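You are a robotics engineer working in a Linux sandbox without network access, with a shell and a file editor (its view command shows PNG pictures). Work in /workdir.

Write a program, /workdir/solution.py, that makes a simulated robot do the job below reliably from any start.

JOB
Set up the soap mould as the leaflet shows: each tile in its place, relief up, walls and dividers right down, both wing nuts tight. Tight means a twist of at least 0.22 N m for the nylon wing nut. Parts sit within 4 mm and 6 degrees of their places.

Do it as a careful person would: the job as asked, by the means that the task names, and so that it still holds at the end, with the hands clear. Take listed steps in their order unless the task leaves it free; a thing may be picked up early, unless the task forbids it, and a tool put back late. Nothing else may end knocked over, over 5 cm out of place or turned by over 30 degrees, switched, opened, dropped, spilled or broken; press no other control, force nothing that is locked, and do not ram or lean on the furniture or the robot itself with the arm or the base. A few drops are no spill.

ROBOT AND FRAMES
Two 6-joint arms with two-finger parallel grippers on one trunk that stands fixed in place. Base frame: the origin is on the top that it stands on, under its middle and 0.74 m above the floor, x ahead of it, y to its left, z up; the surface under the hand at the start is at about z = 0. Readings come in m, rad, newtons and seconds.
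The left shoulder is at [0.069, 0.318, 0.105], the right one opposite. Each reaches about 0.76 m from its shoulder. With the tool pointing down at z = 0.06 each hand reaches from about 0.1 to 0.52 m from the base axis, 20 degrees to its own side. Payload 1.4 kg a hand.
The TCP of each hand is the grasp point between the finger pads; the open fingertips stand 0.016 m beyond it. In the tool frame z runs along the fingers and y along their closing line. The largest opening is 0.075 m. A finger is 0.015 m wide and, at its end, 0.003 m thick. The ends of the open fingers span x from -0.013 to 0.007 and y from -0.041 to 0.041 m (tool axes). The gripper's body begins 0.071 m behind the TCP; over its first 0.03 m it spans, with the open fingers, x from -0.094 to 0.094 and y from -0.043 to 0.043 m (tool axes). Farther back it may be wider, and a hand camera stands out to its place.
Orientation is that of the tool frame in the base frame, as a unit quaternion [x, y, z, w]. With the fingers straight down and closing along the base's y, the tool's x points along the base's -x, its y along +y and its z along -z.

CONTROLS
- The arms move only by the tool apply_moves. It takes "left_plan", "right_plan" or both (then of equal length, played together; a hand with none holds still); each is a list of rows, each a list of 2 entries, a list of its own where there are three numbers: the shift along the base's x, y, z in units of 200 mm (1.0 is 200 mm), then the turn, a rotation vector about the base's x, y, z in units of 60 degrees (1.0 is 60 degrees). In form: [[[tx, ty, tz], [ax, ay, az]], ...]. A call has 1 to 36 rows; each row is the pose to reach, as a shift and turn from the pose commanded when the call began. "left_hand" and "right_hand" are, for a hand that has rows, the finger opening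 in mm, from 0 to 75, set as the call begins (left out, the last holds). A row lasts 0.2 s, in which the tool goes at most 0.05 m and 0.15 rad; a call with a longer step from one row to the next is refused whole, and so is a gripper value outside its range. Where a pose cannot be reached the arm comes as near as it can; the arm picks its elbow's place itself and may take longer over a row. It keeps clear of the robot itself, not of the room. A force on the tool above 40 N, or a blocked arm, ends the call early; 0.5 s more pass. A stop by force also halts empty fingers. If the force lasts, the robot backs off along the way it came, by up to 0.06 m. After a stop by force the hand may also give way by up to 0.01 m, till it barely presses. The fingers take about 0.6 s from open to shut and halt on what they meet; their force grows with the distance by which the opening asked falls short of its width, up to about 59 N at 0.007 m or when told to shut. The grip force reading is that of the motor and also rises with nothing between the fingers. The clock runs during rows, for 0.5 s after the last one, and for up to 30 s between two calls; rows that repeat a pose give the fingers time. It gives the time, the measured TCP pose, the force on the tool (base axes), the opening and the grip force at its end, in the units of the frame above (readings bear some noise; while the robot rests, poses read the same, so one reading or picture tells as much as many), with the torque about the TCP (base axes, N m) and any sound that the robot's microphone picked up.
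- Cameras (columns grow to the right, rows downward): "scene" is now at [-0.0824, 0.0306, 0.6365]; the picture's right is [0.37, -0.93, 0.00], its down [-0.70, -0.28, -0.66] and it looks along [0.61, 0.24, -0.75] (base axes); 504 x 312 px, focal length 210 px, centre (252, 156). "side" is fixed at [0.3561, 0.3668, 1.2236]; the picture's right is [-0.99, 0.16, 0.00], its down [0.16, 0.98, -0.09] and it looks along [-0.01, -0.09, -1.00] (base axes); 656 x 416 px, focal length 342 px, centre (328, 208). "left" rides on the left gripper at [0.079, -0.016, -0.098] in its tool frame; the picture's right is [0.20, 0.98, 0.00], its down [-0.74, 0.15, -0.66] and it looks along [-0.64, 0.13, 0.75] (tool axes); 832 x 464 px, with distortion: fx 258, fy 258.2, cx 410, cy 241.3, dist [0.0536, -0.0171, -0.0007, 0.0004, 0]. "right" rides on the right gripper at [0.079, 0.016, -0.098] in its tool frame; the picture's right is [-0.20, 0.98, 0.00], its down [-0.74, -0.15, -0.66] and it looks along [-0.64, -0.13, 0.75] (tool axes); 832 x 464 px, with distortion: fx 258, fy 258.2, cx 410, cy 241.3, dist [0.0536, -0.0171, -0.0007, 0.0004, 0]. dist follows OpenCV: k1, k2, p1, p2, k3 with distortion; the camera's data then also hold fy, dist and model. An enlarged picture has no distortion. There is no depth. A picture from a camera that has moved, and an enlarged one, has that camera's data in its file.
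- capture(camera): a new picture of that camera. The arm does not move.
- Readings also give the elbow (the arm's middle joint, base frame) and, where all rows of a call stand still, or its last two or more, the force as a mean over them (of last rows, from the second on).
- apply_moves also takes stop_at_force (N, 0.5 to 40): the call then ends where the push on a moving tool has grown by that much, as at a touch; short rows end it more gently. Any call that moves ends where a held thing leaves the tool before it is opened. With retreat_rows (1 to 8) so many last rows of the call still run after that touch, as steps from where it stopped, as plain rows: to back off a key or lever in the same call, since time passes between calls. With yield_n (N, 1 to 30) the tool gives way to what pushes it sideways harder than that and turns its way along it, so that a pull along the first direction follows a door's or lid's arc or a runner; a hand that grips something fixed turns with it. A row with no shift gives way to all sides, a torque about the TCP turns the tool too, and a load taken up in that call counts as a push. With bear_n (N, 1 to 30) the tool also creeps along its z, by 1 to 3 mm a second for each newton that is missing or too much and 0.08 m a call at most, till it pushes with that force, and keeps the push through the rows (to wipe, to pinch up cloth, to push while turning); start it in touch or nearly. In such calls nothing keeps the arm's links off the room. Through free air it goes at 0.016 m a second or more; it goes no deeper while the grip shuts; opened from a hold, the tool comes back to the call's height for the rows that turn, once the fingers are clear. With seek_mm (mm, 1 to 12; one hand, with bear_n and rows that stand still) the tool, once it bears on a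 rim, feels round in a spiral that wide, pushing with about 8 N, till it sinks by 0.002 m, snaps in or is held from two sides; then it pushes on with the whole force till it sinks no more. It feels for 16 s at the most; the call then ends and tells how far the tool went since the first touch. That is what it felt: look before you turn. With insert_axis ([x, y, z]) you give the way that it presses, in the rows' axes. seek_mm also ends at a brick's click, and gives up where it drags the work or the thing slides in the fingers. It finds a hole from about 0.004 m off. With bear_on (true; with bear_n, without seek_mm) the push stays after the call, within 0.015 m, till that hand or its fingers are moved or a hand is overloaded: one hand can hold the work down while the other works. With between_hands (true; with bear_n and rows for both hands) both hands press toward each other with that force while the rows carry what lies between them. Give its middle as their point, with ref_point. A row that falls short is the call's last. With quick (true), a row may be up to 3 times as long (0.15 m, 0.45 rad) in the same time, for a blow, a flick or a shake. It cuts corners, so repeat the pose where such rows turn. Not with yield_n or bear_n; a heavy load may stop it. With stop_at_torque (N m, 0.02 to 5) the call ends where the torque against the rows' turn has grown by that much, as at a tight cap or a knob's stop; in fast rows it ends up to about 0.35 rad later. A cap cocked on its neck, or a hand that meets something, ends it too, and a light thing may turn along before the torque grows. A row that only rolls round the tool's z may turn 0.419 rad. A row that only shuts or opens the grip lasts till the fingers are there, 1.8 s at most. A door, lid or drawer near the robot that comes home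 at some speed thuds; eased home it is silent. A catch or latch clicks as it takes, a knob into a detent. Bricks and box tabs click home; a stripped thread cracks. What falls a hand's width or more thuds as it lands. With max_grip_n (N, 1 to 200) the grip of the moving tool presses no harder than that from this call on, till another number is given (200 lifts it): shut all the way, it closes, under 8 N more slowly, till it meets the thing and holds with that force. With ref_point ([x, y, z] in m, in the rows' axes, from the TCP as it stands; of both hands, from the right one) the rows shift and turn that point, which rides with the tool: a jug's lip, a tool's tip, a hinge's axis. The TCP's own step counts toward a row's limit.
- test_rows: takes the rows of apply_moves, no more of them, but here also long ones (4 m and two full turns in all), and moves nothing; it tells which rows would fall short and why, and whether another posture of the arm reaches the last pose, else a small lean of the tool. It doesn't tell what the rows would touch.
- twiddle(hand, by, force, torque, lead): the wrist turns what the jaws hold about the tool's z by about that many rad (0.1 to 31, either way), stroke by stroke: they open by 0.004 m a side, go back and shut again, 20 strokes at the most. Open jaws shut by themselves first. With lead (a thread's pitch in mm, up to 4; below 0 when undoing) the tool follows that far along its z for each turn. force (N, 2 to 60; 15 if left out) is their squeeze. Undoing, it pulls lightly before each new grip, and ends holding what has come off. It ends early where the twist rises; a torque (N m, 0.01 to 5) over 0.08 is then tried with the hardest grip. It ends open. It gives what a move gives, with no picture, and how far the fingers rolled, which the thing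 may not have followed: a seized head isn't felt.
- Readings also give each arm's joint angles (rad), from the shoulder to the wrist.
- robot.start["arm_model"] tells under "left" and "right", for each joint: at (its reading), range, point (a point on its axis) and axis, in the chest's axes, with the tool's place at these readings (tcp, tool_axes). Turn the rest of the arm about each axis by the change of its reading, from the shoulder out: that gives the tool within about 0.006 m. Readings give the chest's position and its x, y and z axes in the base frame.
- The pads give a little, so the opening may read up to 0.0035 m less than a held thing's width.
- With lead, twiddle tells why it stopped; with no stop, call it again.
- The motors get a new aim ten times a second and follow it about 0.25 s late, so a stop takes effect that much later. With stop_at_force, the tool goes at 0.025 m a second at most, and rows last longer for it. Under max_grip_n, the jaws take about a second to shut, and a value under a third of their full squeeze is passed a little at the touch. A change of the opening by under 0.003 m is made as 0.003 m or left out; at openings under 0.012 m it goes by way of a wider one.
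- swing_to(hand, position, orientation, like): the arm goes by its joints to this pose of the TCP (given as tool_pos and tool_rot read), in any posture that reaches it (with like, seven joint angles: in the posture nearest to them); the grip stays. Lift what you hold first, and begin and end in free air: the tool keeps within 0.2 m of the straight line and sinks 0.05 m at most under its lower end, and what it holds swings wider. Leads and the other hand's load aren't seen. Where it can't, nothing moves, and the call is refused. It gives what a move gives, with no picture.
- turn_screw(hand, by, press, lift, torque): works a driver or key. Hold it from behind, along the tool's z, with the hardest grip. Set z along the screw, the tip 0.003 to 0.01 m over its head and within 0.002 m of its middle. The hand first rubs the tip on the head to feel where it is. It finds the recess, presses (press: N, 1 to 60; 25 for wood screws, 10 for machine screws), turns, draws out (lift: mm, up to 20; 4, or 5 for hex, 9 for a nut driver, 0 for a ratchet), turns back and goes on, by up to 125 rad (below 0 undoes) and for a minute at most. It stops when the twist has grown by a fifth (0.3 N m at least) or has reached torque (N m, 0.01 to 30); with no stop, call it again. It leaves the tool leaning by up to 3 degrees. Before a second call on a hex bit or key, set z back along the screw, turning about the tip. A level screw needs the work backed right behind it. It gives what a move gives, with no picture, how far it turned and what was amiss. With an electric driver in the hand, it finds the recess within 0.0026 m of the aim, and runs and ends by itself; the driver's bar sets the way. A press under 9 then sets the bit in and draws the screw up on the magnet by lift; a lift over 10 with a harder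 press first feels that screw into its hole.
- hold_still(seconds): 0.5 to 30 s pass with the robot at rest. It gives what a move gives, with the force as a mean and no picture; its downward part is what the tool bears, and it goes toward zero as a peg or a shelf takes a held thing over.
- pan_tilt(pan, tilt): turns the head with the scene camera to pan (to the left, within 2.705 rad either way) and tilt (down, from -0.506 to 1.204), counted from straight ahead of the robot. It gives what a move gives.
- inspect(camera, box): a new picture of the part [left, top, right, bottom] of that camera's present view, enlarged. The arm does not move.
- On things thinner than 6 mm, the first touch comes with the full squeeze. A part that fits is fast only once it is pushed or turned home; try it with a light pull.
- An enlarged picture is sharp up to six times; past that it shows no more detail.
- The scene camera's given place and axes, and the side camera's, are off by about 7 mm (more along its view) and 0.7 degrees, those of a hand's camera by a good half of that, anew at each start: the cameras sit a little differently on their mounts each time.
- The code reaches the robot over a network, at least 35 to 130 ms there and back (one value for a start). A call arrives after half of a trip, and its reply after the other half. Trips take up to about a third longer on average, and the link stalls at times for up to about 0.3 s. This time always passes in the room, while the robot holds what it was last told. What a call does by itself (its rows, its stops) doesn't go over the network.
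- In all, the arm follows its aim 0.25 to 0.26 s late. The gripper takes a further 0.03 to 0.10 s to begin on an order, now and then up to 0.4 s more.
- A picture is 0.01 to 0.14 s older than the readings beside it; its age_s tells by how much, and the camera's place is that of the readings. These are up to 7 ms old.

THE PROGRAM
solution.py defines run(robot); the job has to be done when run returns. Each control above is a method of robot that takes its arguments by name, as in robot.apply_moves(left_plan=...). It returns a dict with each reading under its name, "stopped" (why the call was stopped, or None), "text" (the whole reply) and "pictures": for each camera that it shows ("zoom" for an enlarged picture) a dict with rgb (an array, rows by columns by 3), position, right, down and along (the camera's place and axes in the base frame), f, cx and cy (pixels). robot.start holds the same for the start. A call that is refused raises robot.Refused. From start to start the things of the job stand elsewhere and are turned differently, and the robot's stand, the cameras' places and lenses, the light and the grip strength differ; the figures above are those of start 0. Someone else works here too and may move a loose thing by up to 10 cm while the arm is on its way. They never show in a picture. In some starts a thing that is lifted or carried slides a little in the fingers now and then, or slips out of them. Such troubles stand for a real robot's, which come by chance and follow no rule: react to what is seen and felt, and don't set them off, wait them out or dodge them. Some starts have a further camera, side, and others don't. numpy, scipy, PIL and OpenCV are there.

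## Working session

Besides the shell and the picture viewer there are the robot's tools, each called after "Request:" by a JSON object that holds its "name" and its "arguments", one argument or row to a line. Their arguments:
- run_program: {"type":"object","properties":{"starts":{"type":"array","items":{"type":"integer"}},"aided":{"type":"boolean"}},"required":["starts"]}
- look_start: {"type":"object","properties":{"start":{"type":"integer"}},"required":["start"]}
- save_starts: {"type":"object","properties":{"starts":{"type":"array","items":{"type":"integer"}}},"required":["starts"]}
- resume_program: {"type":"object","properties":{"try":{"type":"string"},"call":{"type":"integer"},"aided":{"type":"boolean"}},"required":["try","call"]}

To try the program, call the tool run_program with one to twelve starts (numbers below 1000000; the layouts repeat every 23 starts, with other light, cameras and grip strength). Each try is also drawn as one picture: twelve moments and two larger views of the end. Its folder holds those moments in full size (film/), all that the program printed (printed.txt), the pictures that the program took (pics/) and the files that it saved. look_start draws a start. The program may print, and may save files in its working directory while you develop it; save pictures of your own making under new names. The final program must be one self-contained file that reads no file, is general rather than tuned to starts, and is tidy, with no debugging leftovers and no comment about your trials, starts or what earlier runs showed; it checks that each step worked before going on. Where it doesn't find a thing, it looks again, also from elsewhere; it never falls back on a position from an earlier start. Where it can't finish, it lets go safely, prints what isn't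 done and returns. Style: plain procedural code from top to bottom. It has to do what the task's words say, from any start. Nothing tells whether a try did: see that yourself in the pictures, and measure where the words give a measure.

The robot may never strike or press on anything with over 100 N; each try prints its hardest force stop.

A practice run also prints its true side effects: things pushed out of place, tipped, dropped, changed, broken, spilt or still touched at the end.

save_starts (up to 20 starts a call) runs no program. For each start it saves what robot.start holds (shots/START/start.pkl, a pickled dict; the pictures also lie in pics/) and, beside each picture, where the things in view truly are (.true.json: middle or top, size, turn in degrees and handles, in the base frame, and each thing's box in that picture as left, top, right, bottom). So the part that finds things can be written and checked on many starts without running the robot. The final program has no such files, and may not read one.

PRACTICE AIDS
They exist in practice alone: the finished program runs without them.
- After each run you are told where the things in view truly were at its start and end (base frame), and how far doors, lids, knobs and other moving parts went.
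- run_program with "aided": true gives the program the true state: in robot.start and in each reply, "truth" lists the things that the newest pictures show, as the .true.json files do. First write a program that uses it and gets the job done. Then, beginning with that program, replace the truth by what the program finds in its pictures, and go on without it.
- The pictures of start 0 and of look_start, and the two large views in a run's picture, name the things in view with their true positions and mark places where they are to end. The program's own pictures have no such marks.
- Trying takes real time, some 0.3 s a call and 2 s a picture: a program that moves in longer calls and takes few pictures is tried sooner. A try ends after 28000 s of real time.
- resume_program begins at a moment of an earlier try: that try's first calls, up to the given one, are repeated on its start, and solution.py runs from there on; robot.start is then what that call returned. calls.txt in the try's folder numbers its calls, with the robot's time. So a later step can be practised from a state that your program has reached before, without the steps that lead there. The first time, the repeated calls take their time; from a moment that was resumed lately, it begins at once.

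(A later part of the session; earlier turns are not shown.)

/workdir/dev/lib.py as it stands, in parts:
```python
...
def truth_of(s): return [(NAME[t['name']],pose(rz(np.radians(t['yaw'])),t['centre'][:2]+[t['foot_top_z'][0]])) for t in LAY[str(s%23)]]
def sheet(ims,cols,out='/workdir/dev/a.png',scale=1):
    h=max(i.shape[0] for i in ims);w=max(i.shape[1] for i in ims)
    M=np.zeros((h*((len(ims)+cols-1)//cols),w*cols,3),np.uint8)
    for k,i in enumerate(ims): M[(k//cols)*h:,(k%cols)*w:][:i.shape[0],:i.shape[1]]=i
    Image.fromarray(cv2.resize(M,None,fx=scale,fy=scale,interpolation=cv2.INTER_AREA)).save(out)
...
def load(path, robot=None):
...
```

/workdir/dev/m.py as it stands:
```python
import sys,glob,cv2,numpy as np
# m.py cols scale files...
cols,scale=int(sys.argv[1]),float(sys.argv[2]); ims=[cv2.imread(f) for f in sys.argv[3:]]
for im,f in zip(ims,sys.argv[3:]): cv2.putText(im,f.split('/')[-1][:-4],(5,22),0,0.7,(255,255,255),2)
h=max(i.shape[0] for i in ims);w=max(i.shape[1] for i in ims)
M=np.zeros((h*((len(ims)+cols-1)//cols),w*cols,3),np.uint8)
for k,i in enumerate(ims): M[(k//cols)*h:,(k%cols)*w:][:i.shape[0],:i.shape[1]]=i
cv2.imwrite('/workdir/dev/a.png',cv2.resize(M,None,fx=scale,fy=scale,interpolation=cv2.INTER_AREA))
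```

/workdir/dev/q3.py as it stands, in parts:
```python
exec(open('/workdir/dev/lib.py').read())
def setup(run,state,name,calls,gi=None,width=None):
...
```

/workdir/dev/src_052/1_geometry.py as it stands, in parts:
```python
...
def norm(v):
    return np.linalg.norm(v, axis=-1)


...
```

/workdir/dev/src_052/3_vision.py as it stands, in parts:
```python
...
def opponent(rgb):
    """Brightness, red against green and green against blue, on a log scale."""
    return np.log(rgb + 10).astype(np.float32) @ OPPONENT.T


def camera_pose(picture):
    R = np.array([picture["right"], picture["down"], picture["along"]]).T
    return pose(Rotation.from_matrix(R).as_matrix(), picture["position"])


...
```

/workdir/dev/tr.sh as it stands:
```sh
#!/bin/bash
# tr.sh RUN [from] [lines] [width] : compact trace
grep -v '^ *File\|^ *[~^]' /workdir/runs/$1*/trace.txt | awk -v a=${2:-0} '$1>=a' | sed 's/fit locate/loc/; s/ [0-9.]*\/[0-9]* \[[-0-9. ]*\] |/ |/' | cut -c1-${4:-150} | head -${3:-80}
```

```bash
cd /workdir; cat src/6_looking.py
```

```text
# ---------------------------------------------------------------- looking

def turn_head(job, pan, tilt):
    pan, tilt = float(pan), float(min(tilt, 1.2))
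    if np.abs(np.subtract(job["now"]["head pan, tilt"], (pan, tilt))).max() > 0.02:
        note(job, job["robot"].pan_tilt(pan=pan, tilt=tilt))


def head_camera(job):
    """Roughly where the head's camera is, reckoned from where it was at the start."""
    (pan, tilt), pivot = job["now"]["head pan, tilt"], np.array([-0.16, 0, 0])
    position = pivot + rz(pan - job["first pan"]) @ (job["lens"]["head"]["position"] - pivot)
    return pose(rz(pan - np.pi / 2) @ rx(-np.pi / 2 - tilt), position)


def enlarged(job, camera, box):
    return job["robot"].inspect(camera="scene" if camera == "head" else camera, box=[int(b) for b in box])["pictures"]["zoom"]


def view_of(job, camera, picture):
    view = make_view(picture, camera, job["mount"][camera])
    view.update(source=camera, reading=view["reported"] if camera == "head" else joints(job, camera))
    if camera == "head":
        job["head"] = job["stand"]["head"] @ view["reported"]
    return view


def pixels(job, camera, points):
    """Where points show in a camera's whole picture, as shares of its width and height."""
    lens = job["lens"][camera]
    seen = apply(inv(head_camera(job) if camera == "head" else tool(job, camera) @ job["mount"][camera]), points)
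    return ([lens["cx"], lens["cy"]] + lens["f"] * seen[:, :2] / np.maximum(seen[:, 2:], 0.01)) / lens["rgb"].shape[1::-1]


def face(job, points):
    if (np.abs(pixels(job, "head", points) - 0.5) > 0.45).any():
        x, y, z = points.mean(0)
        turn_head(job, np.arctan2(y, x + 0.16), np.arctan2(0.63 - z, np.hypot(x + 0.16, y) - 0.08))


def look(job, camera, points):
    """A picture from the head or a hand, enlarged so that the points fill it."""
    uv, size = np.clip(pixels(job, camera, points), 0, 1), job["lens"][camera]["rgb"].shape[1::-1]
    half = np.clip(np.ptp(uv, axis=0).max() * 1.08 + 0.03, 1 / 6, 1) / 2
    centre = np.clip((uv.min(0) + uv.max(0)) / 2, half, 1 - half)
    return view_of(job, camera, enlarged(job, camera, np.r_[(centre - half) * size, (centre + half) * size]))


def outline(job, name, T=None, margin=0.0):
    box = SHAPES[job["kind"][name]]["box"] + np.outer([-1, 1], [margin, margin, margin])
    return apply(job["poses"][name] if T is None else T, corners_of(box))


def link_masks(job, arm):
    frames = job["stand"][arm] @ [pose(p=arm_foot(arm)), *links(arm, joints(job, arm) + job["joint_error"][arm])]
    return [("bench", mask, T) for mask, T in zip([FOOT_MASK, LINK_MASK, LINK_MASK, WRIST_MASK], frames)]


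def bench_scene(job):
    return [(name, SHAPES[job["kind"][name]], np.eye(4)) for name in job["poses"]]


def scene_now(job):
    """All that may show in a picture, as (body, shape, pose on the body), and the bodies' poses."""
    poses = dict(job["poses"], bench=np.eye(4), head=job["head"], **{arm: tool(job, arm) for arm in ARMS})
    if job["held"]:
        poses[job["held"]["name"]] = poses[job["held"]["arm"]] @ job["held"]["in_hand"]
    scene = bench_scene(job)
    for arm in ARMS:
        scene += [(arm, FINGER_MASKS[k], shift(0, k * opening(job, arm) / 2, 0)) for k in (-1, 1)]
        scene += [(arm, HAND_MASK, np.eye(4))] + link_masks(job, arm)
    return scene, poses


def kept(job, view):
    """Makes a view independent of the robot's later moves: it gets a body of its own, and the arms as they stood."""
    scene, poses = scene_now(job)
    old, new = view["body"], f"{view['body']} at {job['now']['time']} {view['centre']}"
    robot = [(new, solid, local) if name == old else ("bench", solid, poses[name] @ local) for name, solid, local in scene[len(bench_scene(job)):]]
    return dict(view, body=new, pose=poses[old], **{"only here": robot})


def poses_with(job, views):
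    return dict(job["poses"], bench=np.eye(4), **{view["body"]: view["pose"] for view in views})


def belief(job, name, poses):
    """What is known of a body's pose before a picture is fitted."""
    T, held = poses[name], job["held"]
    if name in ARMS or name == "head":
        return prior(name, None, T, *((1.5, 0.3) if name in ARMS else (0.8, 0.1)))
    if held and held["name"] == name:
        slide, in_hand = 0.3 if held["checked"] else 3, inv(poses[held["arm"]]) @ T
        if job["kind"][name] == "nut":
            return prior(name, held["arm"], in_hand, (0.3, slide, slide), (5, 1.5, 12), in_hand @ shift(0, 0, 0.015))
        return prior(name, held["arm"], in_hand, (slide, 0.3, slide), (0.4, 4, 0.4), shift(-0.004, 0, 0.002))
    if name in job["placed"] and job["kind"][name] == "nut":
        on_base = inv(poses["base"]) @ T
        return prior(name, "base", pose(rz(heading(on_base)), np.r_[job["placed"][name][:2, 3], on_base[2, 3]]), (0.3, 0.3, 3), (2, 2, 10))
    if name in job["placed"]:
        play = (0.3, 0.3, 0.5) if job["kind"][name] in ("block", "cleat") else (0.5, 0.6, 0.5)
        return prior(name, "base", nearest_alike(job["kind"][name], job["placed"][name], inv(poses["base"]) @ T), play, (0.5, 0.3, 1))
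    flat, gap = levelled(job["kind"][name], T)
    if lies_flat(job["kind"][name], T):
        return prior(name, None, flat, (8, 8, 0.3), (2, 10, 10), pose(rz(heading(T)), flat[:3, 3]))
    if gap < 0.0025:
        return prior(name, None, flat, (8, 8, 0.2), (0.15, 0.15, 5))
    return prior(name, None, T, (8, 8, 1.5), (3, 3, 5))


def shows(job, result, name):
    """How well a part's edges were found. A glossy black nut never shows all of its own, nor does a cleat over its shadow."""
    return min(result["share"][name] / {"nut": 0.75, "cleat": 0.88}.get(job["kind"][name], 1), 1)


def mould(job):
    return ["base"] + list(job["placed"])


def adopt(job, result, names, arm=None):
    """Takes fitted poses over, and with them where the arm's hand truly is."""
    job["poses"].update({name: result["poses"][name] for name in names})
    if arm:
        job["joint_error"][arm] = job["joint_error"][arm] + joints_for(job, arm, result["poses"][arm])[0] - joints(job, arm)
    if job["held"] and job["held"]["name"] in names:
        job["held"]["in_hand"] = inv(result["poses"][job["held"]["arm"]]) @ result["poses"][job["held"]["name"]]


def probe(view, scene, poses, name, spots):
    """The colours at rows of spots (mm) on a part, for the rows that are wholly in view."""
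    camera = poses[view["body"]] @ view["mount"]
    points = apply(inv(camera) @ poses[name], spots.reshape(-1, 3) / 1000)
    uv = project(view, points)
    placed = [(body, solid, poses[body] @ local) for body, solid, local in scene + view.get("only here", [])]
    depth = cast(camera[:3, 3], rays_of(view, camera, uv), placed)[0]
    shown = ((depth > points[:, 2] - 0.001) & (uv > 0).all(1) & (uv < view["size"]).all(1)).reshape(spots.shape[:2]).all(1)
    return opponent(sample(view["rgb"], uv)).reshape(spots.shape)[shown]


def flanked(spots, beside):
    """Each spot (mm) in a row with a point to either side of it."""
    return np.array(spots)[:, None] + np.array([[0], [-1], [1]]) * np.array(beside)[..., None, :]


# Spots in a part's grooves, slots or recess, which look different from what lies beside them.
GROOVE_PROBES = [(y, z) for y in (-5.5, -3.8) for z in (0, 50)] * 2 + [(-7, z) for z in (12, 20, 30, 38)]
QUADRANTS = np.array([(i, k, 0) for i in (-1, 1) for k in (-1, 1)])
MARKS = {"wall": flanked([(x, y, z) for x in (-GROOVE_X, GROOVE_X) for y, z in GROOVE_PROBES], [8, 0, 0]),
         "block": flanked([(y - 8, 0, z) for y, z in GROOVE_PROBES], [0, 8, 0]),
         "long divider": flanked([(x, y, z) for x in (-GROOVE_X, GROOVE_X) for y in (-2, 2) for z in (30, 35, 40, 45)], [8, 0, 0]),
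         "short divider": flanked([(0, y, z) for y in (-2, 2) for z in (5, 10, 15, 20)], [8, 0, 0]),
         **dict.fromkeys(TILES, flanked(QUADRANTS * [20.3, 8.3, 0], QUADRANTS * [5.5, -5.5, 0]))}


def marks_seen(view, scene, poses, name, kind):
    """How plainly a part's marks show where its pose puts them."""
    colour = probe(view, scene, poses, name, MARKS[kind])
    return (np.minimum(norm(colour[:, :1] - colour[:, 1:]).min(1), 0.4) - 0.12).sum()


def right_way_round(views, scene, poses, name, kind):
    """The part's pose, flipped if its marks are on the other side. A divider that stands is taken to be upright."""
    options = [poses[name], poses[name] @ flipped(kind)]
    if kind not in MARKS:
        return options[0]
    seen = [sum(marks_seen(view, scene, dict(poses, **{name: T}), name, kind) for view in views) for T in options]
    return options[np.argmax([marks + 0.8 * (kind in DIVIDERS and T[2, 2] > 0.9) for marks, T in zip(seen, options)])]


# ---------------------------------------------------------------- finding things on the bench

# How each material differs from the bench in the picture (see opponent): lit from above, and in the shade.
TINTS = {"table": [(0, 0, 0), (-0.45, 0, 0.02)], "red": [(-0.15, 0.52, -0.07), (-0.8, 0.68, 0.19)],
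         "pine": [(0.23, 0.04, 0.19), (-0.45, 0.21, 0.33)], "white": [(0.56, -0.43, -0.42), (0, -0.3, -0.31)],
         "pink": [(0.35, 0.87, -1.0), (-0.39, 1.0, -0.85)], "yellow": [(0.19, 0.03, 1.64), (-0.57, 0.19, 1.85)],
         "green": [(-0.02, -2.0, 0.53), (-0.74, -1.6, 0.68)], "black": [(-0.9, -0.38, -0.5), (-1.4, -0.25, -0.3)],
         "room": [(0.2, -1.9, -1.0), (-0.5, -1.5, -0.9)]}
VANTAGES = [(None, -0.4), (None, 0.55), ("left", 0.85), ("right", -0.75)]
RACK_TOP, RACK_SLOTS = 0.005, {"long divider": [(0, -0.024)], "short divider": [(-0.07, 0.024), (0.07, 0.024)]}
Q_ASIDE = np.array([0.75, 0.35, 1.0, 0.9, np.pi / 2, 0.0])


def camera_of(view):
    return view["pose"] @ view["mount"]


def silhouettes(job, view, scene, material=None):
    mask, poses = np.zeros(view["rgb"].shape[:2], np.uint8), poses_with(job, [view])
    for name, solid, local in scene:
        for box, m in zip(solid["boxes"], solid["material"]):
            points = apply(inv(camera_of(view)) @ poses[name] @ local, corners_of(box))
            if material in (None, m) and points[:, 2].max() > 0.05:
                points[:, 2] = np.maximum(points[:, 2], 0.03)
                cv2.fillConvexPoly(mask, cv2.convexHull(np.round(project(view, points)).astype(np.int32)), 1)
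    return cv2.dilate(mask, np.ones((3, 3))) > 0


def with_materials(job, view):
    """Adds to a view the material that each pixel shows, judged against the bench's colour and its brightness nearby."""
    if view["source"] not in job["bench colour"]:
        xs, ys = range(120, 520, 10), range(-400, 300 if view["source"] == "head" else 500, 10)
        uv = project(view, apply(inv(camera_of(view)), grid(xs, ys, [0], 0)[:, :3]))
        hidden = sample(silhouettes(job, view, bench_scene(job)).astype(np.float32), uv) > 0
        job["bench colour"][view["source"]] = np.median(sample(view["rgb"], uv[((uv > 0) & (uv < view["size"])).all(1) & ~hidden]), 0)
    colour = opponent(view["rgb"] * ALBEDO[0] / job["bench colour"][view["source"]]) - opponent(ALBEDO[0])
    tints, weights, light = np.float32(list(TINTS.values())), np.float32([0.25, 1, 1]), 0
    centres = tints.reshape(-1, 3) * weights
    for _ in range(2):
        colour[..., 0] -= light
        nearest = ((centres ** 2).sum(1) - 2 * (colour * weights) @ centres.T).argmin(2) // 2
        bench = np.float32(nearest == 0)
        light = cv2.blur(colour[..., 0] * bench, (101, 101)) / (cv2.blur(bench, (101, 101)) + 0.02)
    view.update(material=np.uint8([MATERIALS.index(m) for m in TINTS])[nearest], lit=colour[..., 0] > tints[..., 0].mean(1)[nearest])
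    return view


def wide_view(job, vantage):
    """The head's whole picture at twice its size, with one arm held aside or both at rest."""
    aside, pan = vantage
    for arm in ARMS:
        if arm != aside:
            rest(job, arm)
    if aside:
        travel(job, aside, Q_ASIDE)
    turn_head(job, pan, 0.85)
    h, w = np.array(job["lens"]["head"]["rgb"].shape[:2]) // 2
    quarters = [[enlarged(job, "head", (x, y, x + w, y + h)) for x in (0, w)] for y in (0, h)]
    rgb = np.vstack([np.hstack([quarter["rgb"] for quarter in row]) for row in quarters])
    return with_materials(job, kept(job, view_of(job, "head", dict(quarters[0][0], rgb=rgb))))


def template(kind, T):
    """Points on a part's upper side, points inside it and points just around it, as it lies at T."""
    solid = SHAPES[kind]
    low, high = apply(T, solid["points"]).min(0) - 0.008, apply(T, solid["points"]).max(0) + 0.008
    xy = np.stack(np.meshgrid(np.arange(low[0], high[0], 0.0013), np.arange(low[1], high[1], 0.0013), indexing="ij"), -1)
    depth, material, _ = cast(np.array([0, 0, 8.0]), np.c_[xy.reshape(-1, 2) / 8, -np.ones(xy.size // 2)], [(kind, solid, T)])
    hit, own = (depth < 8).reshape(xy.shape[:2]).astype(np.uint8), (material == solid["material"][0]).reshape(xy.shape[:2])
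    top = np.c_[xy[own], 8 - depth[own.ravel()]]
    around = xy[cv2.dilate(hit, np.ones((11, 11))) > cv2.dilate(hit, np.ones((5, 5)))]
    top, around = (points[np.linspace(0, len(points) - 1, 47).astype(int)] for points in (top, around))
    inside = top[::2] * [1, 1, 0.6 if kind != "nut" else 1]
    return top, inside, np.c_[around, np.full(len(around), np.median(top[:, 2]))]


def candidates(job, view, kind, R):
    """Likely poses of a part that is turned by R, on the bench or in the rack, judged by the materials in a view."""
    rng = np.random.default_rng(0)
    scene, camera, m = bench_scene(job), camera_of(view), SHAPES[kind]["material"][0]
    robot = silhouettes(job, view, view["only here"])
    own = (view["material"] == m) & ~silhouettes(job, view, scene, m) & ~(robot & (MATERIALS[m] in ("white", "black")))
    lit = own & (view["lit"] | (kind == "nut"))
    doubt = 0.35 * (robot | silhouettes(job, view, scene))
    around = lit if kind != "nut" else (view["material"] != MATERIALS.index("table")) & (doubt == 0) | own
    maps = np.dstack([np.maximum(lit, doubt), np.maximum(own, doubt), around]).astype(np.float32)
    T = shift(0, 0, RACK_TOP * (kind in DIVIDERS and R[2, 2] == 1)) @ resting(kind, R)
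    groups = template(kind, T)
    points, group = np.vstack(groups), np.repeat([0, 1, 2], [len(g) for g in groups])
    weights = np.array([0.6, 0.4, -0.8])[group] / np.bincount(group)[group]
    rays = rays_of(view, camera, np.argwhere(lit)[:, ::-1])
    xy = camera[:2, 3] + rays[:, :2] * (np.median(groups[0][:, 2]) - camera[2, 3]) / np.minimum(rays[:, 2:], -0.01)
    xy = xy[(xy > BENCH[0]).all(1) & (xy < BENCH[1]).all(1) & (free_of_clutter(job["clutter"], xy) > 0)]
    if not len(xy):
        return []
    radius = norm(points[:, :2]).max()
    xy = rng.permutation(xy[np.unique(np.round(xy / (0.012 if kind == "base" else 0.005)), axis=0, return_index=True)[1]])[:1500]
    yaws = np.arange(0, 2 * np.pi if kind == "nut" else np.pi, min(0.012 / radius, 0.3))
    d = np.c_[np.repeat(xy, len(yaws), 0), np.tile(yaws, len(xy))]

    def scores(d, blur):
        c, s = np.cos(d[:, 2:]), np.sin(d[:, 2:])
        world = np.stack(np.broadcast_arrays(d[:, :1] + c * points[:, 0] - s * points[:, 1], d[:, 1:2] + s * points[:, 0] + c * points[:, 1], points[:, 2]), -1)
        uv = project(view, (world.astype(np.float32) - camera[:3, 3].astype(np.float32)) @ camera[:3, :3].astype(np.float32))
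        values = sample(cv2.GaussianBlur(maps, (0, 0), blur), uv)[:, np.arange(len(points)), group]
        return np.where(((uv > 0) & (uv < view["size"])).all(2), values, 0.3) @ weights

    def distinct(d, score, count):
        keep = []
        for k in np.argsort(-score)[:3000]:
            gaps = np.abs(d[keep] - d[k]) if keep else np.ones((1, 3))
            if (norm(gaps[:, :2]) + radius * np.abs(np.sin(gaps[:, 2] / (1 + (kind == "nut"))))).min() > 0.006 + 0.12 * radius:
                keep.append(k)
                if len(keep) == count:
                    break
        return d[keep], score[keep]

    d, score = distinct(d, np.concatenate([scores(part, 1.5) for part in np.array_split(d, len(d) // 15000 + 1)]), 30)
    for size in (0.005, 0.003, 0.002, 0.001):
        trials = d[:, None] + np.r_[np.zeros((1, 3)), rng.normal(size=(60, 3))] * [size, size, size / radius]
        score = scores(trials.reshape(-1, 3), 0.8).reshape(len(d), -1)
        d, score = trials[np.arange(len(d)), score.argmax(1)], score.max(1)
    return [(value, pose(rz(yaw), (x, y, 0)) @ T) for (x, y, yaw), value in zip(*distinct(d, score, 4))]


def rack_slots(job, kind):
    """The free places in the rack for a part."""
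    slots = [job["poses"]["rack"] @ shift(x, y, RACK_TOP) for x, y in RACK_SLOTS.get(kind, []) if "rack" in job["poses"]]
    return [T for T in slots if all(norm(T[:3, 3] - other[:3, 3]) > 0.02 for other in job["poses"].values())]


def rule_out(job, kind, T):
    job["in vain"].append((kind, apply(T, middle(kind)), job["setbacks"]))


def ruled_out(job, kind, T):
    """Whether a part of this kind has lately been sought in vain at that place."""
    return any(kind == other and norm(apply(T, middle(kind)) - place) < 0.025 and job["setbacks"] < when + 3 for other, place, when in job["in vain"])


def spot(job, views, name, turns):
    """Looks for a part in views of the head. Gives how well the best pose fits (0 to 1) and that pose."""
    kind = job["kind"][name]
    found = [(score, T, view) for view in views for R in turns for score, T in candidates(job, view, kind, R) if not ruled_out(job, kind, T)]
    found = [(0.85, T, view) for T in rack_slots(job, kind) for view in views] + sorted(found, key=lambda f: -f[0])[:5]
    best = 0, None
    for score, T, view in found:
        if score < max(0.25, 2 * best[0] - 0.95):
            continue
        scene, poses = bench_scene(job) + [(name, SHAPES[kind], np.eye(4))], dict(poses_with(job, [view]), **{name: T})
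        poses = search([view], scene, poses, [name], {name}, (2.5, 2.5, 0), (0, 0, 0.15 / norm(np.ptp(SHAPES[kind]["box"], axis=0)) * 1.5))
        result = fit([view], scene, poses, [belief(job, name, poses)], {name}, (4, 3), 3.0)
        merit = (score + shows(job, result, name)) / 2
        if merit > best[0]:
            best = merit, right_way_round([view], scene, result["poses"], name, kind)
    return best


def map_clutter(job, views, least_area):
    """Maps the signed distance to the bench's edges and to the tall things on it that hide at least so much of it."""
    xy = np.stack(np.meshgrid(*[np.arange(low, high, CELL) for low, high in BENCH.T], indexing="ij"), -1)
    foreign, bare = np.zeros((2,) + xy.shape[:2], bool)
    for view in views:
        known = silhouettes(job, view, bench_scene(job) + view["only here"])
        odd = np.isin(view["material"], [MATERIALS.index(m) for m in ("white", "black", "room")])
        uv = project(view, apply(inv(camera_of(view)), np.dstack([xy, np.zeros(xy.shape[:2])])))
        inside = ((uv > 0) & (uv < view["size"] - 1)).all(2) & (sample(known.astype(np.float32), uv) == 0)
        foreign |= inside & (sample(odd.astype(np.float32), uv) > 0.5)
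        bare |= inside & (sample((view["material"] == 0).astype(np.float32), uv) > 0.5)
    foreign = (foreign & ~bare & ((xy[..., 0] > 0.48) | (np.abs(xy[..., 1]) > 0.42))).astype(np.uint8)
    _, labels, stats, _ = cv2.connectedComponentsWithStats(cv2.morphologyEx(foreign, cv2.MORPH_OPEN, np.ones((3, 3))))
    foreign = ((labels > 0) & (stats[labels, cv2.CC_STAT_AREA] > least_area / CELL ** 2)).astype(np.uint8)
    labels = cv2.connectedComponents(1 - cv2.morphologyEx(foreign, cv2.MORPH_CLOSE, np.ones((9, 9))))[1]
    free = (labels == labels[40, 180]).astype(np.uint8)
    sides = xy[(free == 0) & (xy[..., 0] > 0.12) & (xy[..., 0] < 0.48), 1]
    right, left = sides[sides < -0.4].max(initial=BENCH[0, 1]), sides[sides > 0.4].min(initial=BENCH[1, 1])
    job["walls"] = [block_at(pose(), [[-1, low, 0], [1, high, 1]]) for low, high in ((-2, right), (left, 2))]
    job["clutter"] = CELL * (cv2.distanceTransform(free, cv2.DIST_L2, 5) - cv2.distanceTransform(1 - free, cv2.DIST_L2, 5)).clip(-250, 250)


SURE, LIKELY = 0.78, 0.65


def survey(job, names, views):
    """Finds the named parts anew. Adds to the views, from one side after another, till all of them show well."""
    merits = dict.fromkeys(names, 0)
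    for name in names:
        job["poses"].pop(name, None)
    for count, usual, enough in ((2, True, SURE), (4, True, SURE), (4, False, LIKELY)):
        wanted = [name for name in names if merits[name] < enough]
        if wanted:
            views += [wide_view(job, vantage) for vantage in VANTAGES[len(views):count]]
        for name in wanted:
            turns, usual_turns = rest_turns(job["kind"][name]), 4 if job["kind"][name] == "nut" else 1
            best = job["poses"].pop(name, None)
            merit, T = spot(job, views, name, turns[:usual_turns] if usual else turns[usual_turns:])
            if merit > max(merits[name], 0.5):
                merits[name], best = merit, T
            if best is not None:
                job["poses"][name] = best
    return merits
```

```bash
cd /workdir; cat > dev/lf.py <<'E'
exec(open('/workdir/dev/lib.py').read())
import re
runs={}
for d in sorted(glob.glob('runs/0*_start*')):
    s=int(d.split('start')[1])
    if os.path.exists(d+'/pics/012_zoom.png') and int(d[5:8])>=30: runs[s%23]=d
ims=[]
print(sorted(runs))
for l in range(23):
    best=None
    files=[f'shots/{l}/pics/000_scene.json']
    if l in runs: files+=sorted(glob.glob(runs[l]+'/pics/0[01]*_zoom.json'))[:8]
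    for f in files:
        j=json.load(open(f)); im=np.array(Image.open(f[:-4]+'png').convert('RGB'))
        o=opponent(im.astype(np.float32))
        # leaflet panel: far pink pixels
        cam=camera_pose(j); uv=np.argwhere((o[...,1]>0.55)&(o[...,2]<-0.3))[:,::-1]
        if not len(uv): continue
        r=np.c_[(uv-[j['cx'],j['cy']])/j['f'],np.ones(len(uv))]@cam[:3,:3].T
        xy=cam[:2,3]+r[:,:2]*(-cam[2,3]/np.minimum(r[:,2:],-.01))
        tiles=[T[:2,3] for k,T in truth_of(l) if k=='flower']
        far=(xy[:,0]>0.55)&(np.min([norm(xy-t) for t in tiles],0)>0.07)&(xy[:,0]<1.0)
        if far.sum()>3 and (best is None or far.sum()>best[0]):
            u=uv[far]; c=u[np.argsort(xy[far,0])[:max(far.sum()//2,1)]].mean(0)
            h=int(j['f']*0.13)
            p=np.pad(im,((h,h),(h,h),(0,0)))[int(c[1]):int(c[1])+2*h,int(c[0]):int(c[0])+2*h]
            best=far.sum(),cv2.resize(p,(200,200),interpolation=cv2.INTER_CUBIC)
    im=best[1] if best else np.zeros((200,200,3),np.uint8)
    cv2.putText(im,str(l),(3,18),0,0.6,(255,0,0),2); ims.append(im)
sheet(ims,6)
E
python dev/lf.py
```

```text
[0, 1, 2, 3, 4, 5, 6, 7, 8, 9, 10, 11, 12, 13, 14, 15, 16, 17, 18, 19, 20, 21, 22]
```

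View /workdir/dev/a.png

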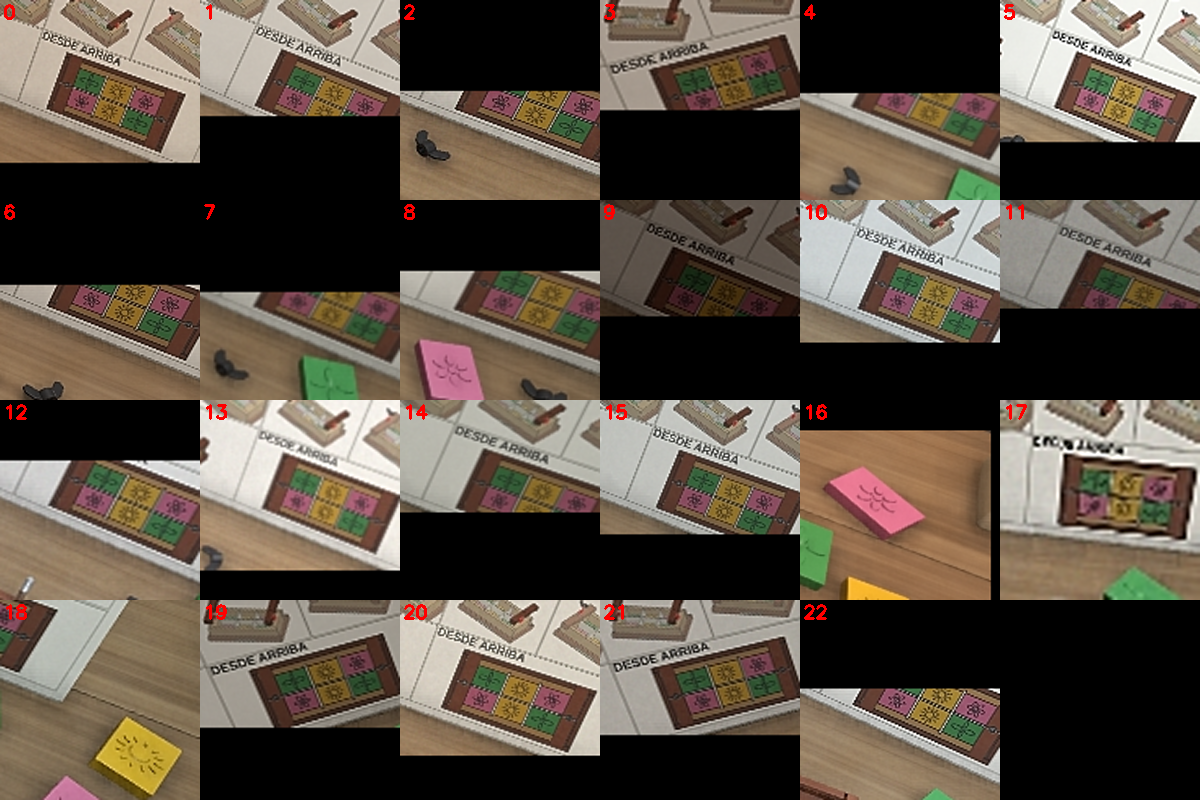

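```bash
cd /workdir; grep -n '!!!!' runs/053*/trace.txt | cut -c1-140; for r in "109 cleat" "112 leaf"; do set -- $r; n=$(grep "!!!! the fingers do not get around the $2" runs/053_start$1/trace.txt | head -1 | cut -d' ' -f1); echo "--- $1"; dev/tr.sh 053_start$1 $((n-12)) 26 190; done
```

```text
runs/053_start109/trace.txt:112:131 !!!! the leaf slipped out of the fingers
runs/053_start109/trace.txt:400:560 !!!! the fingers do not get around the cleat
runs/053_start109/trace.txt:520:752 !!!! the nut slipped out of the fingers
runs/053_start110/trace.txt:268:388 !!!! the block is not where it was seen
runs/053_start110/trace.txt:307:442 !!!! a wall stands too far in for the end block
runs/053_start112/trace.txt:130:161 !!!! the fingers do not get around the leaf
runs/053_start112/trace.txt:232:306 !!!! the wall or the mould is not where it should be
runs/053_start112/trace.txt:418:588 !!!! the cleat is not where it was seen
--- 109
548 lower [0. 0.2 1.7 0.1 -0.4 -0.2] z 83.8 F[1 1 6] lag[0 -3 -8]
548 misfit cleat [0.6 0.2] [0.3 -0.1 -0.3 -0.4 -0.1 -0.2]
550 set_jaws left 33.0 -> 33.4 0.0 at [299. 303.3 84.6] F[0 0 0] lag[0 -1 0]
553 loc x1 left | cleat 2 0.85/240 [-0.1 -0.4 0.1 0.2 -0.1 -0.4]
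553 misfit cleat [0.9 0.4] [-0.1 -0.4 0.1 0.2 -0.1 -0.4]
553 ==== next_move t=819 real=708 placed=14 421MB
553 plan_move cleat 1 left g925 seat cost 2.7 [277 58 58]
555 fit sight x1 left | cleat 1 0.93/193 [0.6 1.6 0. 0. 0. 0. ]
557 line_up [-0.5 -0.8 0.2 -0.2 0.3 0.2] F[0 -2 0] lag[1 3 -5]
560 !!!! the fingers do not get around the cleat
560 ==== take_stock t=830 real=713 placed=14 421MB
573 fit find_group x1 head | cleat 2 0.93/268 [-0.1 -0.2 0. 0.4 -0.1 -0.2]
573 find_group base 0.8907238445055892
573 out_of_place []
573 out_of_place []
586 survey 4 views cleat 1:0.92[403 703 0]
586 best_guess cleat 1 head 7 1.00 [402 701 25] up[-2. 0. -100.] yaw 149 2s
586 fit guess_head x37 
591 best_guess cleat 1 left 6 0.82 [403 703 0] up[0. 0. 100.] yaw 149 3s
591 fit guess_left x26 
591 misfit cleat [734.2 -56.8] [654.8 -67.2 -57.1 -0.1 -0.2 64. ]
591 ==== next_move t=871 real=748 placed=14 421MB
591 plan_move cleat 1 left g927 seat cost 3.8 [276 57 58]
593 fit sight x1 left | cleat 1 0.88/201 [0. 0.3 0. 0. 0. 0. ]
596 line_up [-0.6 1.1 -2.1 0. 0.1 0.1] F[1 1 1] lag[0 -1 -5]
599 set_jaws left 0.0 -> 29.3 55.0 at [391.1 682.6 31. ] F[-1 -1 1] lag[-1 -1 -6]
--- 112
149 loc x1 right | sun 1 0.90/280 [0.2 0.4 0. 0.1 0. 0. ]
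149 misfit sun [0.5 0.1] [0.2 0.4 0. 0.1 0. 0. ]
149 ==== next_move t=276 real=259 placed=3 417MB
149 plan_move leaf 2 left g273 seat cost 3.6 [361 173 18]
153 marks left leaf 2 1 [0.0, -0.3]
153 marks left leaf 2 1 [0.0, -0.3]
153 marks left leaf 2 1 [0.0, -0.31]
153 fit sight x3 left | leaf 2 0.67/166 [0.2 -0.1 0. 0. 0.1 0.1]
158 line_up [0.4 0. -1.9 0.4 0.1 0. ] F[2 -3 0] lag[1 1 4]
161 !!!! the fingers do not get around the leaf
161 ==== take_stock t=303 real=271 placed=3 417MB
175 fit find_group x1 head | sun 1 0.92/156 [0.2 -0.4 0.1 0.2 0. 0.1]
175 find_group base 0.9180439029336461
175 out_of_place []
175 out_of_place []
175 survey 2 views leaf 2:0.95[502 -39 0]
175 marks head leaf 2 0 [0.0, -0.29]
175 marks head leaf 2 0 [0.51, 0.0]
175 best_guess leaf 2 head 6 0.98 [502 -39 0] up[0. 0. 100.] yaw 27 1s
175 fit guess_head x16 
179 marks right leaf 2 1 [0.0, -0.8]
179 marks right leaf 2 1 [0.0, -0.82]
179 marks right leaf 2 1 [0.0, -0.77]
179 marks right leaf 2 1 [0.0, -0.81]
179 marks right leaf 2 1 [0.0, -0.81]
179 marks right leaf 2 1 [0.0, -0.81]
```

```bash
cd /workdir; sed -n '556,561p' runs/053_start109/calls.txt | cut -c1-260; sed -n '157,162p' runs/053_start112/calls.txt | cut -c1-260; grep -n "leaf 2" runs/053_start112/trace.txt | grep -v marks | head -12 | cut -c1-330;  python dev/m.py 2 0.7 runs/053_start109/fit_0555* runs/053_start112/fit_0153* runs/053_start110/fit_0388* runs/053_start112/fit_0588*
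```

```text
556 825.2 s apply_moves
557 826.6 s apply_moves
558 828.2 s apply_moves
559 828.9 s apply_moves
560 829.9 s apply_moves
561 830.9 s apply_moves
157 298.5 s apply_moves
158 299.8 s apply_moves
159 301.2 s apply_moves
160 301.9 s apply_moves
161 302.9 s apply_moves
162 303.8 s apply_moves
9:27 survey 4 views leaf 1:0.97[428 -251 0] sun 1:0.96[405 -171 0] flower 1:0.97[250 -159 0] leaf 2:0.96[501 -39 0] sun 2:0.94[522 -220 0] flower 2:0.95[617 -154 0] wall 1:0.91[310 284 0] wall 2:0.88[402 333 0] block 1:0.92[390 -412 0] block 2:0.81[119 -94 0] long divider 1:0.78[348 412 5] short divider 1:0.84[279 461 5] short d
124:149 plan_move leaf 2 left g273 seat cost 3.6 [361 173 18]
128:153 fit sight x3 left 0.63/166 [0. 0. 0.8 0. -0.3 0. ] | leaf 2 0.67/166 [0.2 -0.1 0. 0. 0.1 0.1]
136:175 survey 2 views leaf 2:0.95[502 -39 0]
139:175 best_guess leaf 2 head 6 0.98 [502 -39 0] up[0. 0. 100.] yaw 27 1s
153:179 best_guess leaf 2 right 6 0.99 [501 -38 0] up[0. 0. 100.] yaw 27 1s
158:179 plan_move leaf 2 right g547 seat cost 5.0 [359 174 18]
160:181 fit sight x1 right 0.94/209 [0. 0. 0.8 0.1 0.1 0. ] | leaf 2 0.98/209 [-0.5 0. 0. 0. 0. 0.1]
163:191 fit locate x1 right 0.85/1443 [-0.1 0.4 -0.4 -0.1 -0.1 -0.1] | leaf 2 0.88/206 [-0.1 0. -1. -0.1 0.1 0.5]
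169:204 fit locate x2 right 0.92/1660 [-1.6 0.8 0.1 0. -0.1 0.2] | leaf 2 0.93/291 [0.1 0.1 0.1 0.1 -0.1 -0.6]
```

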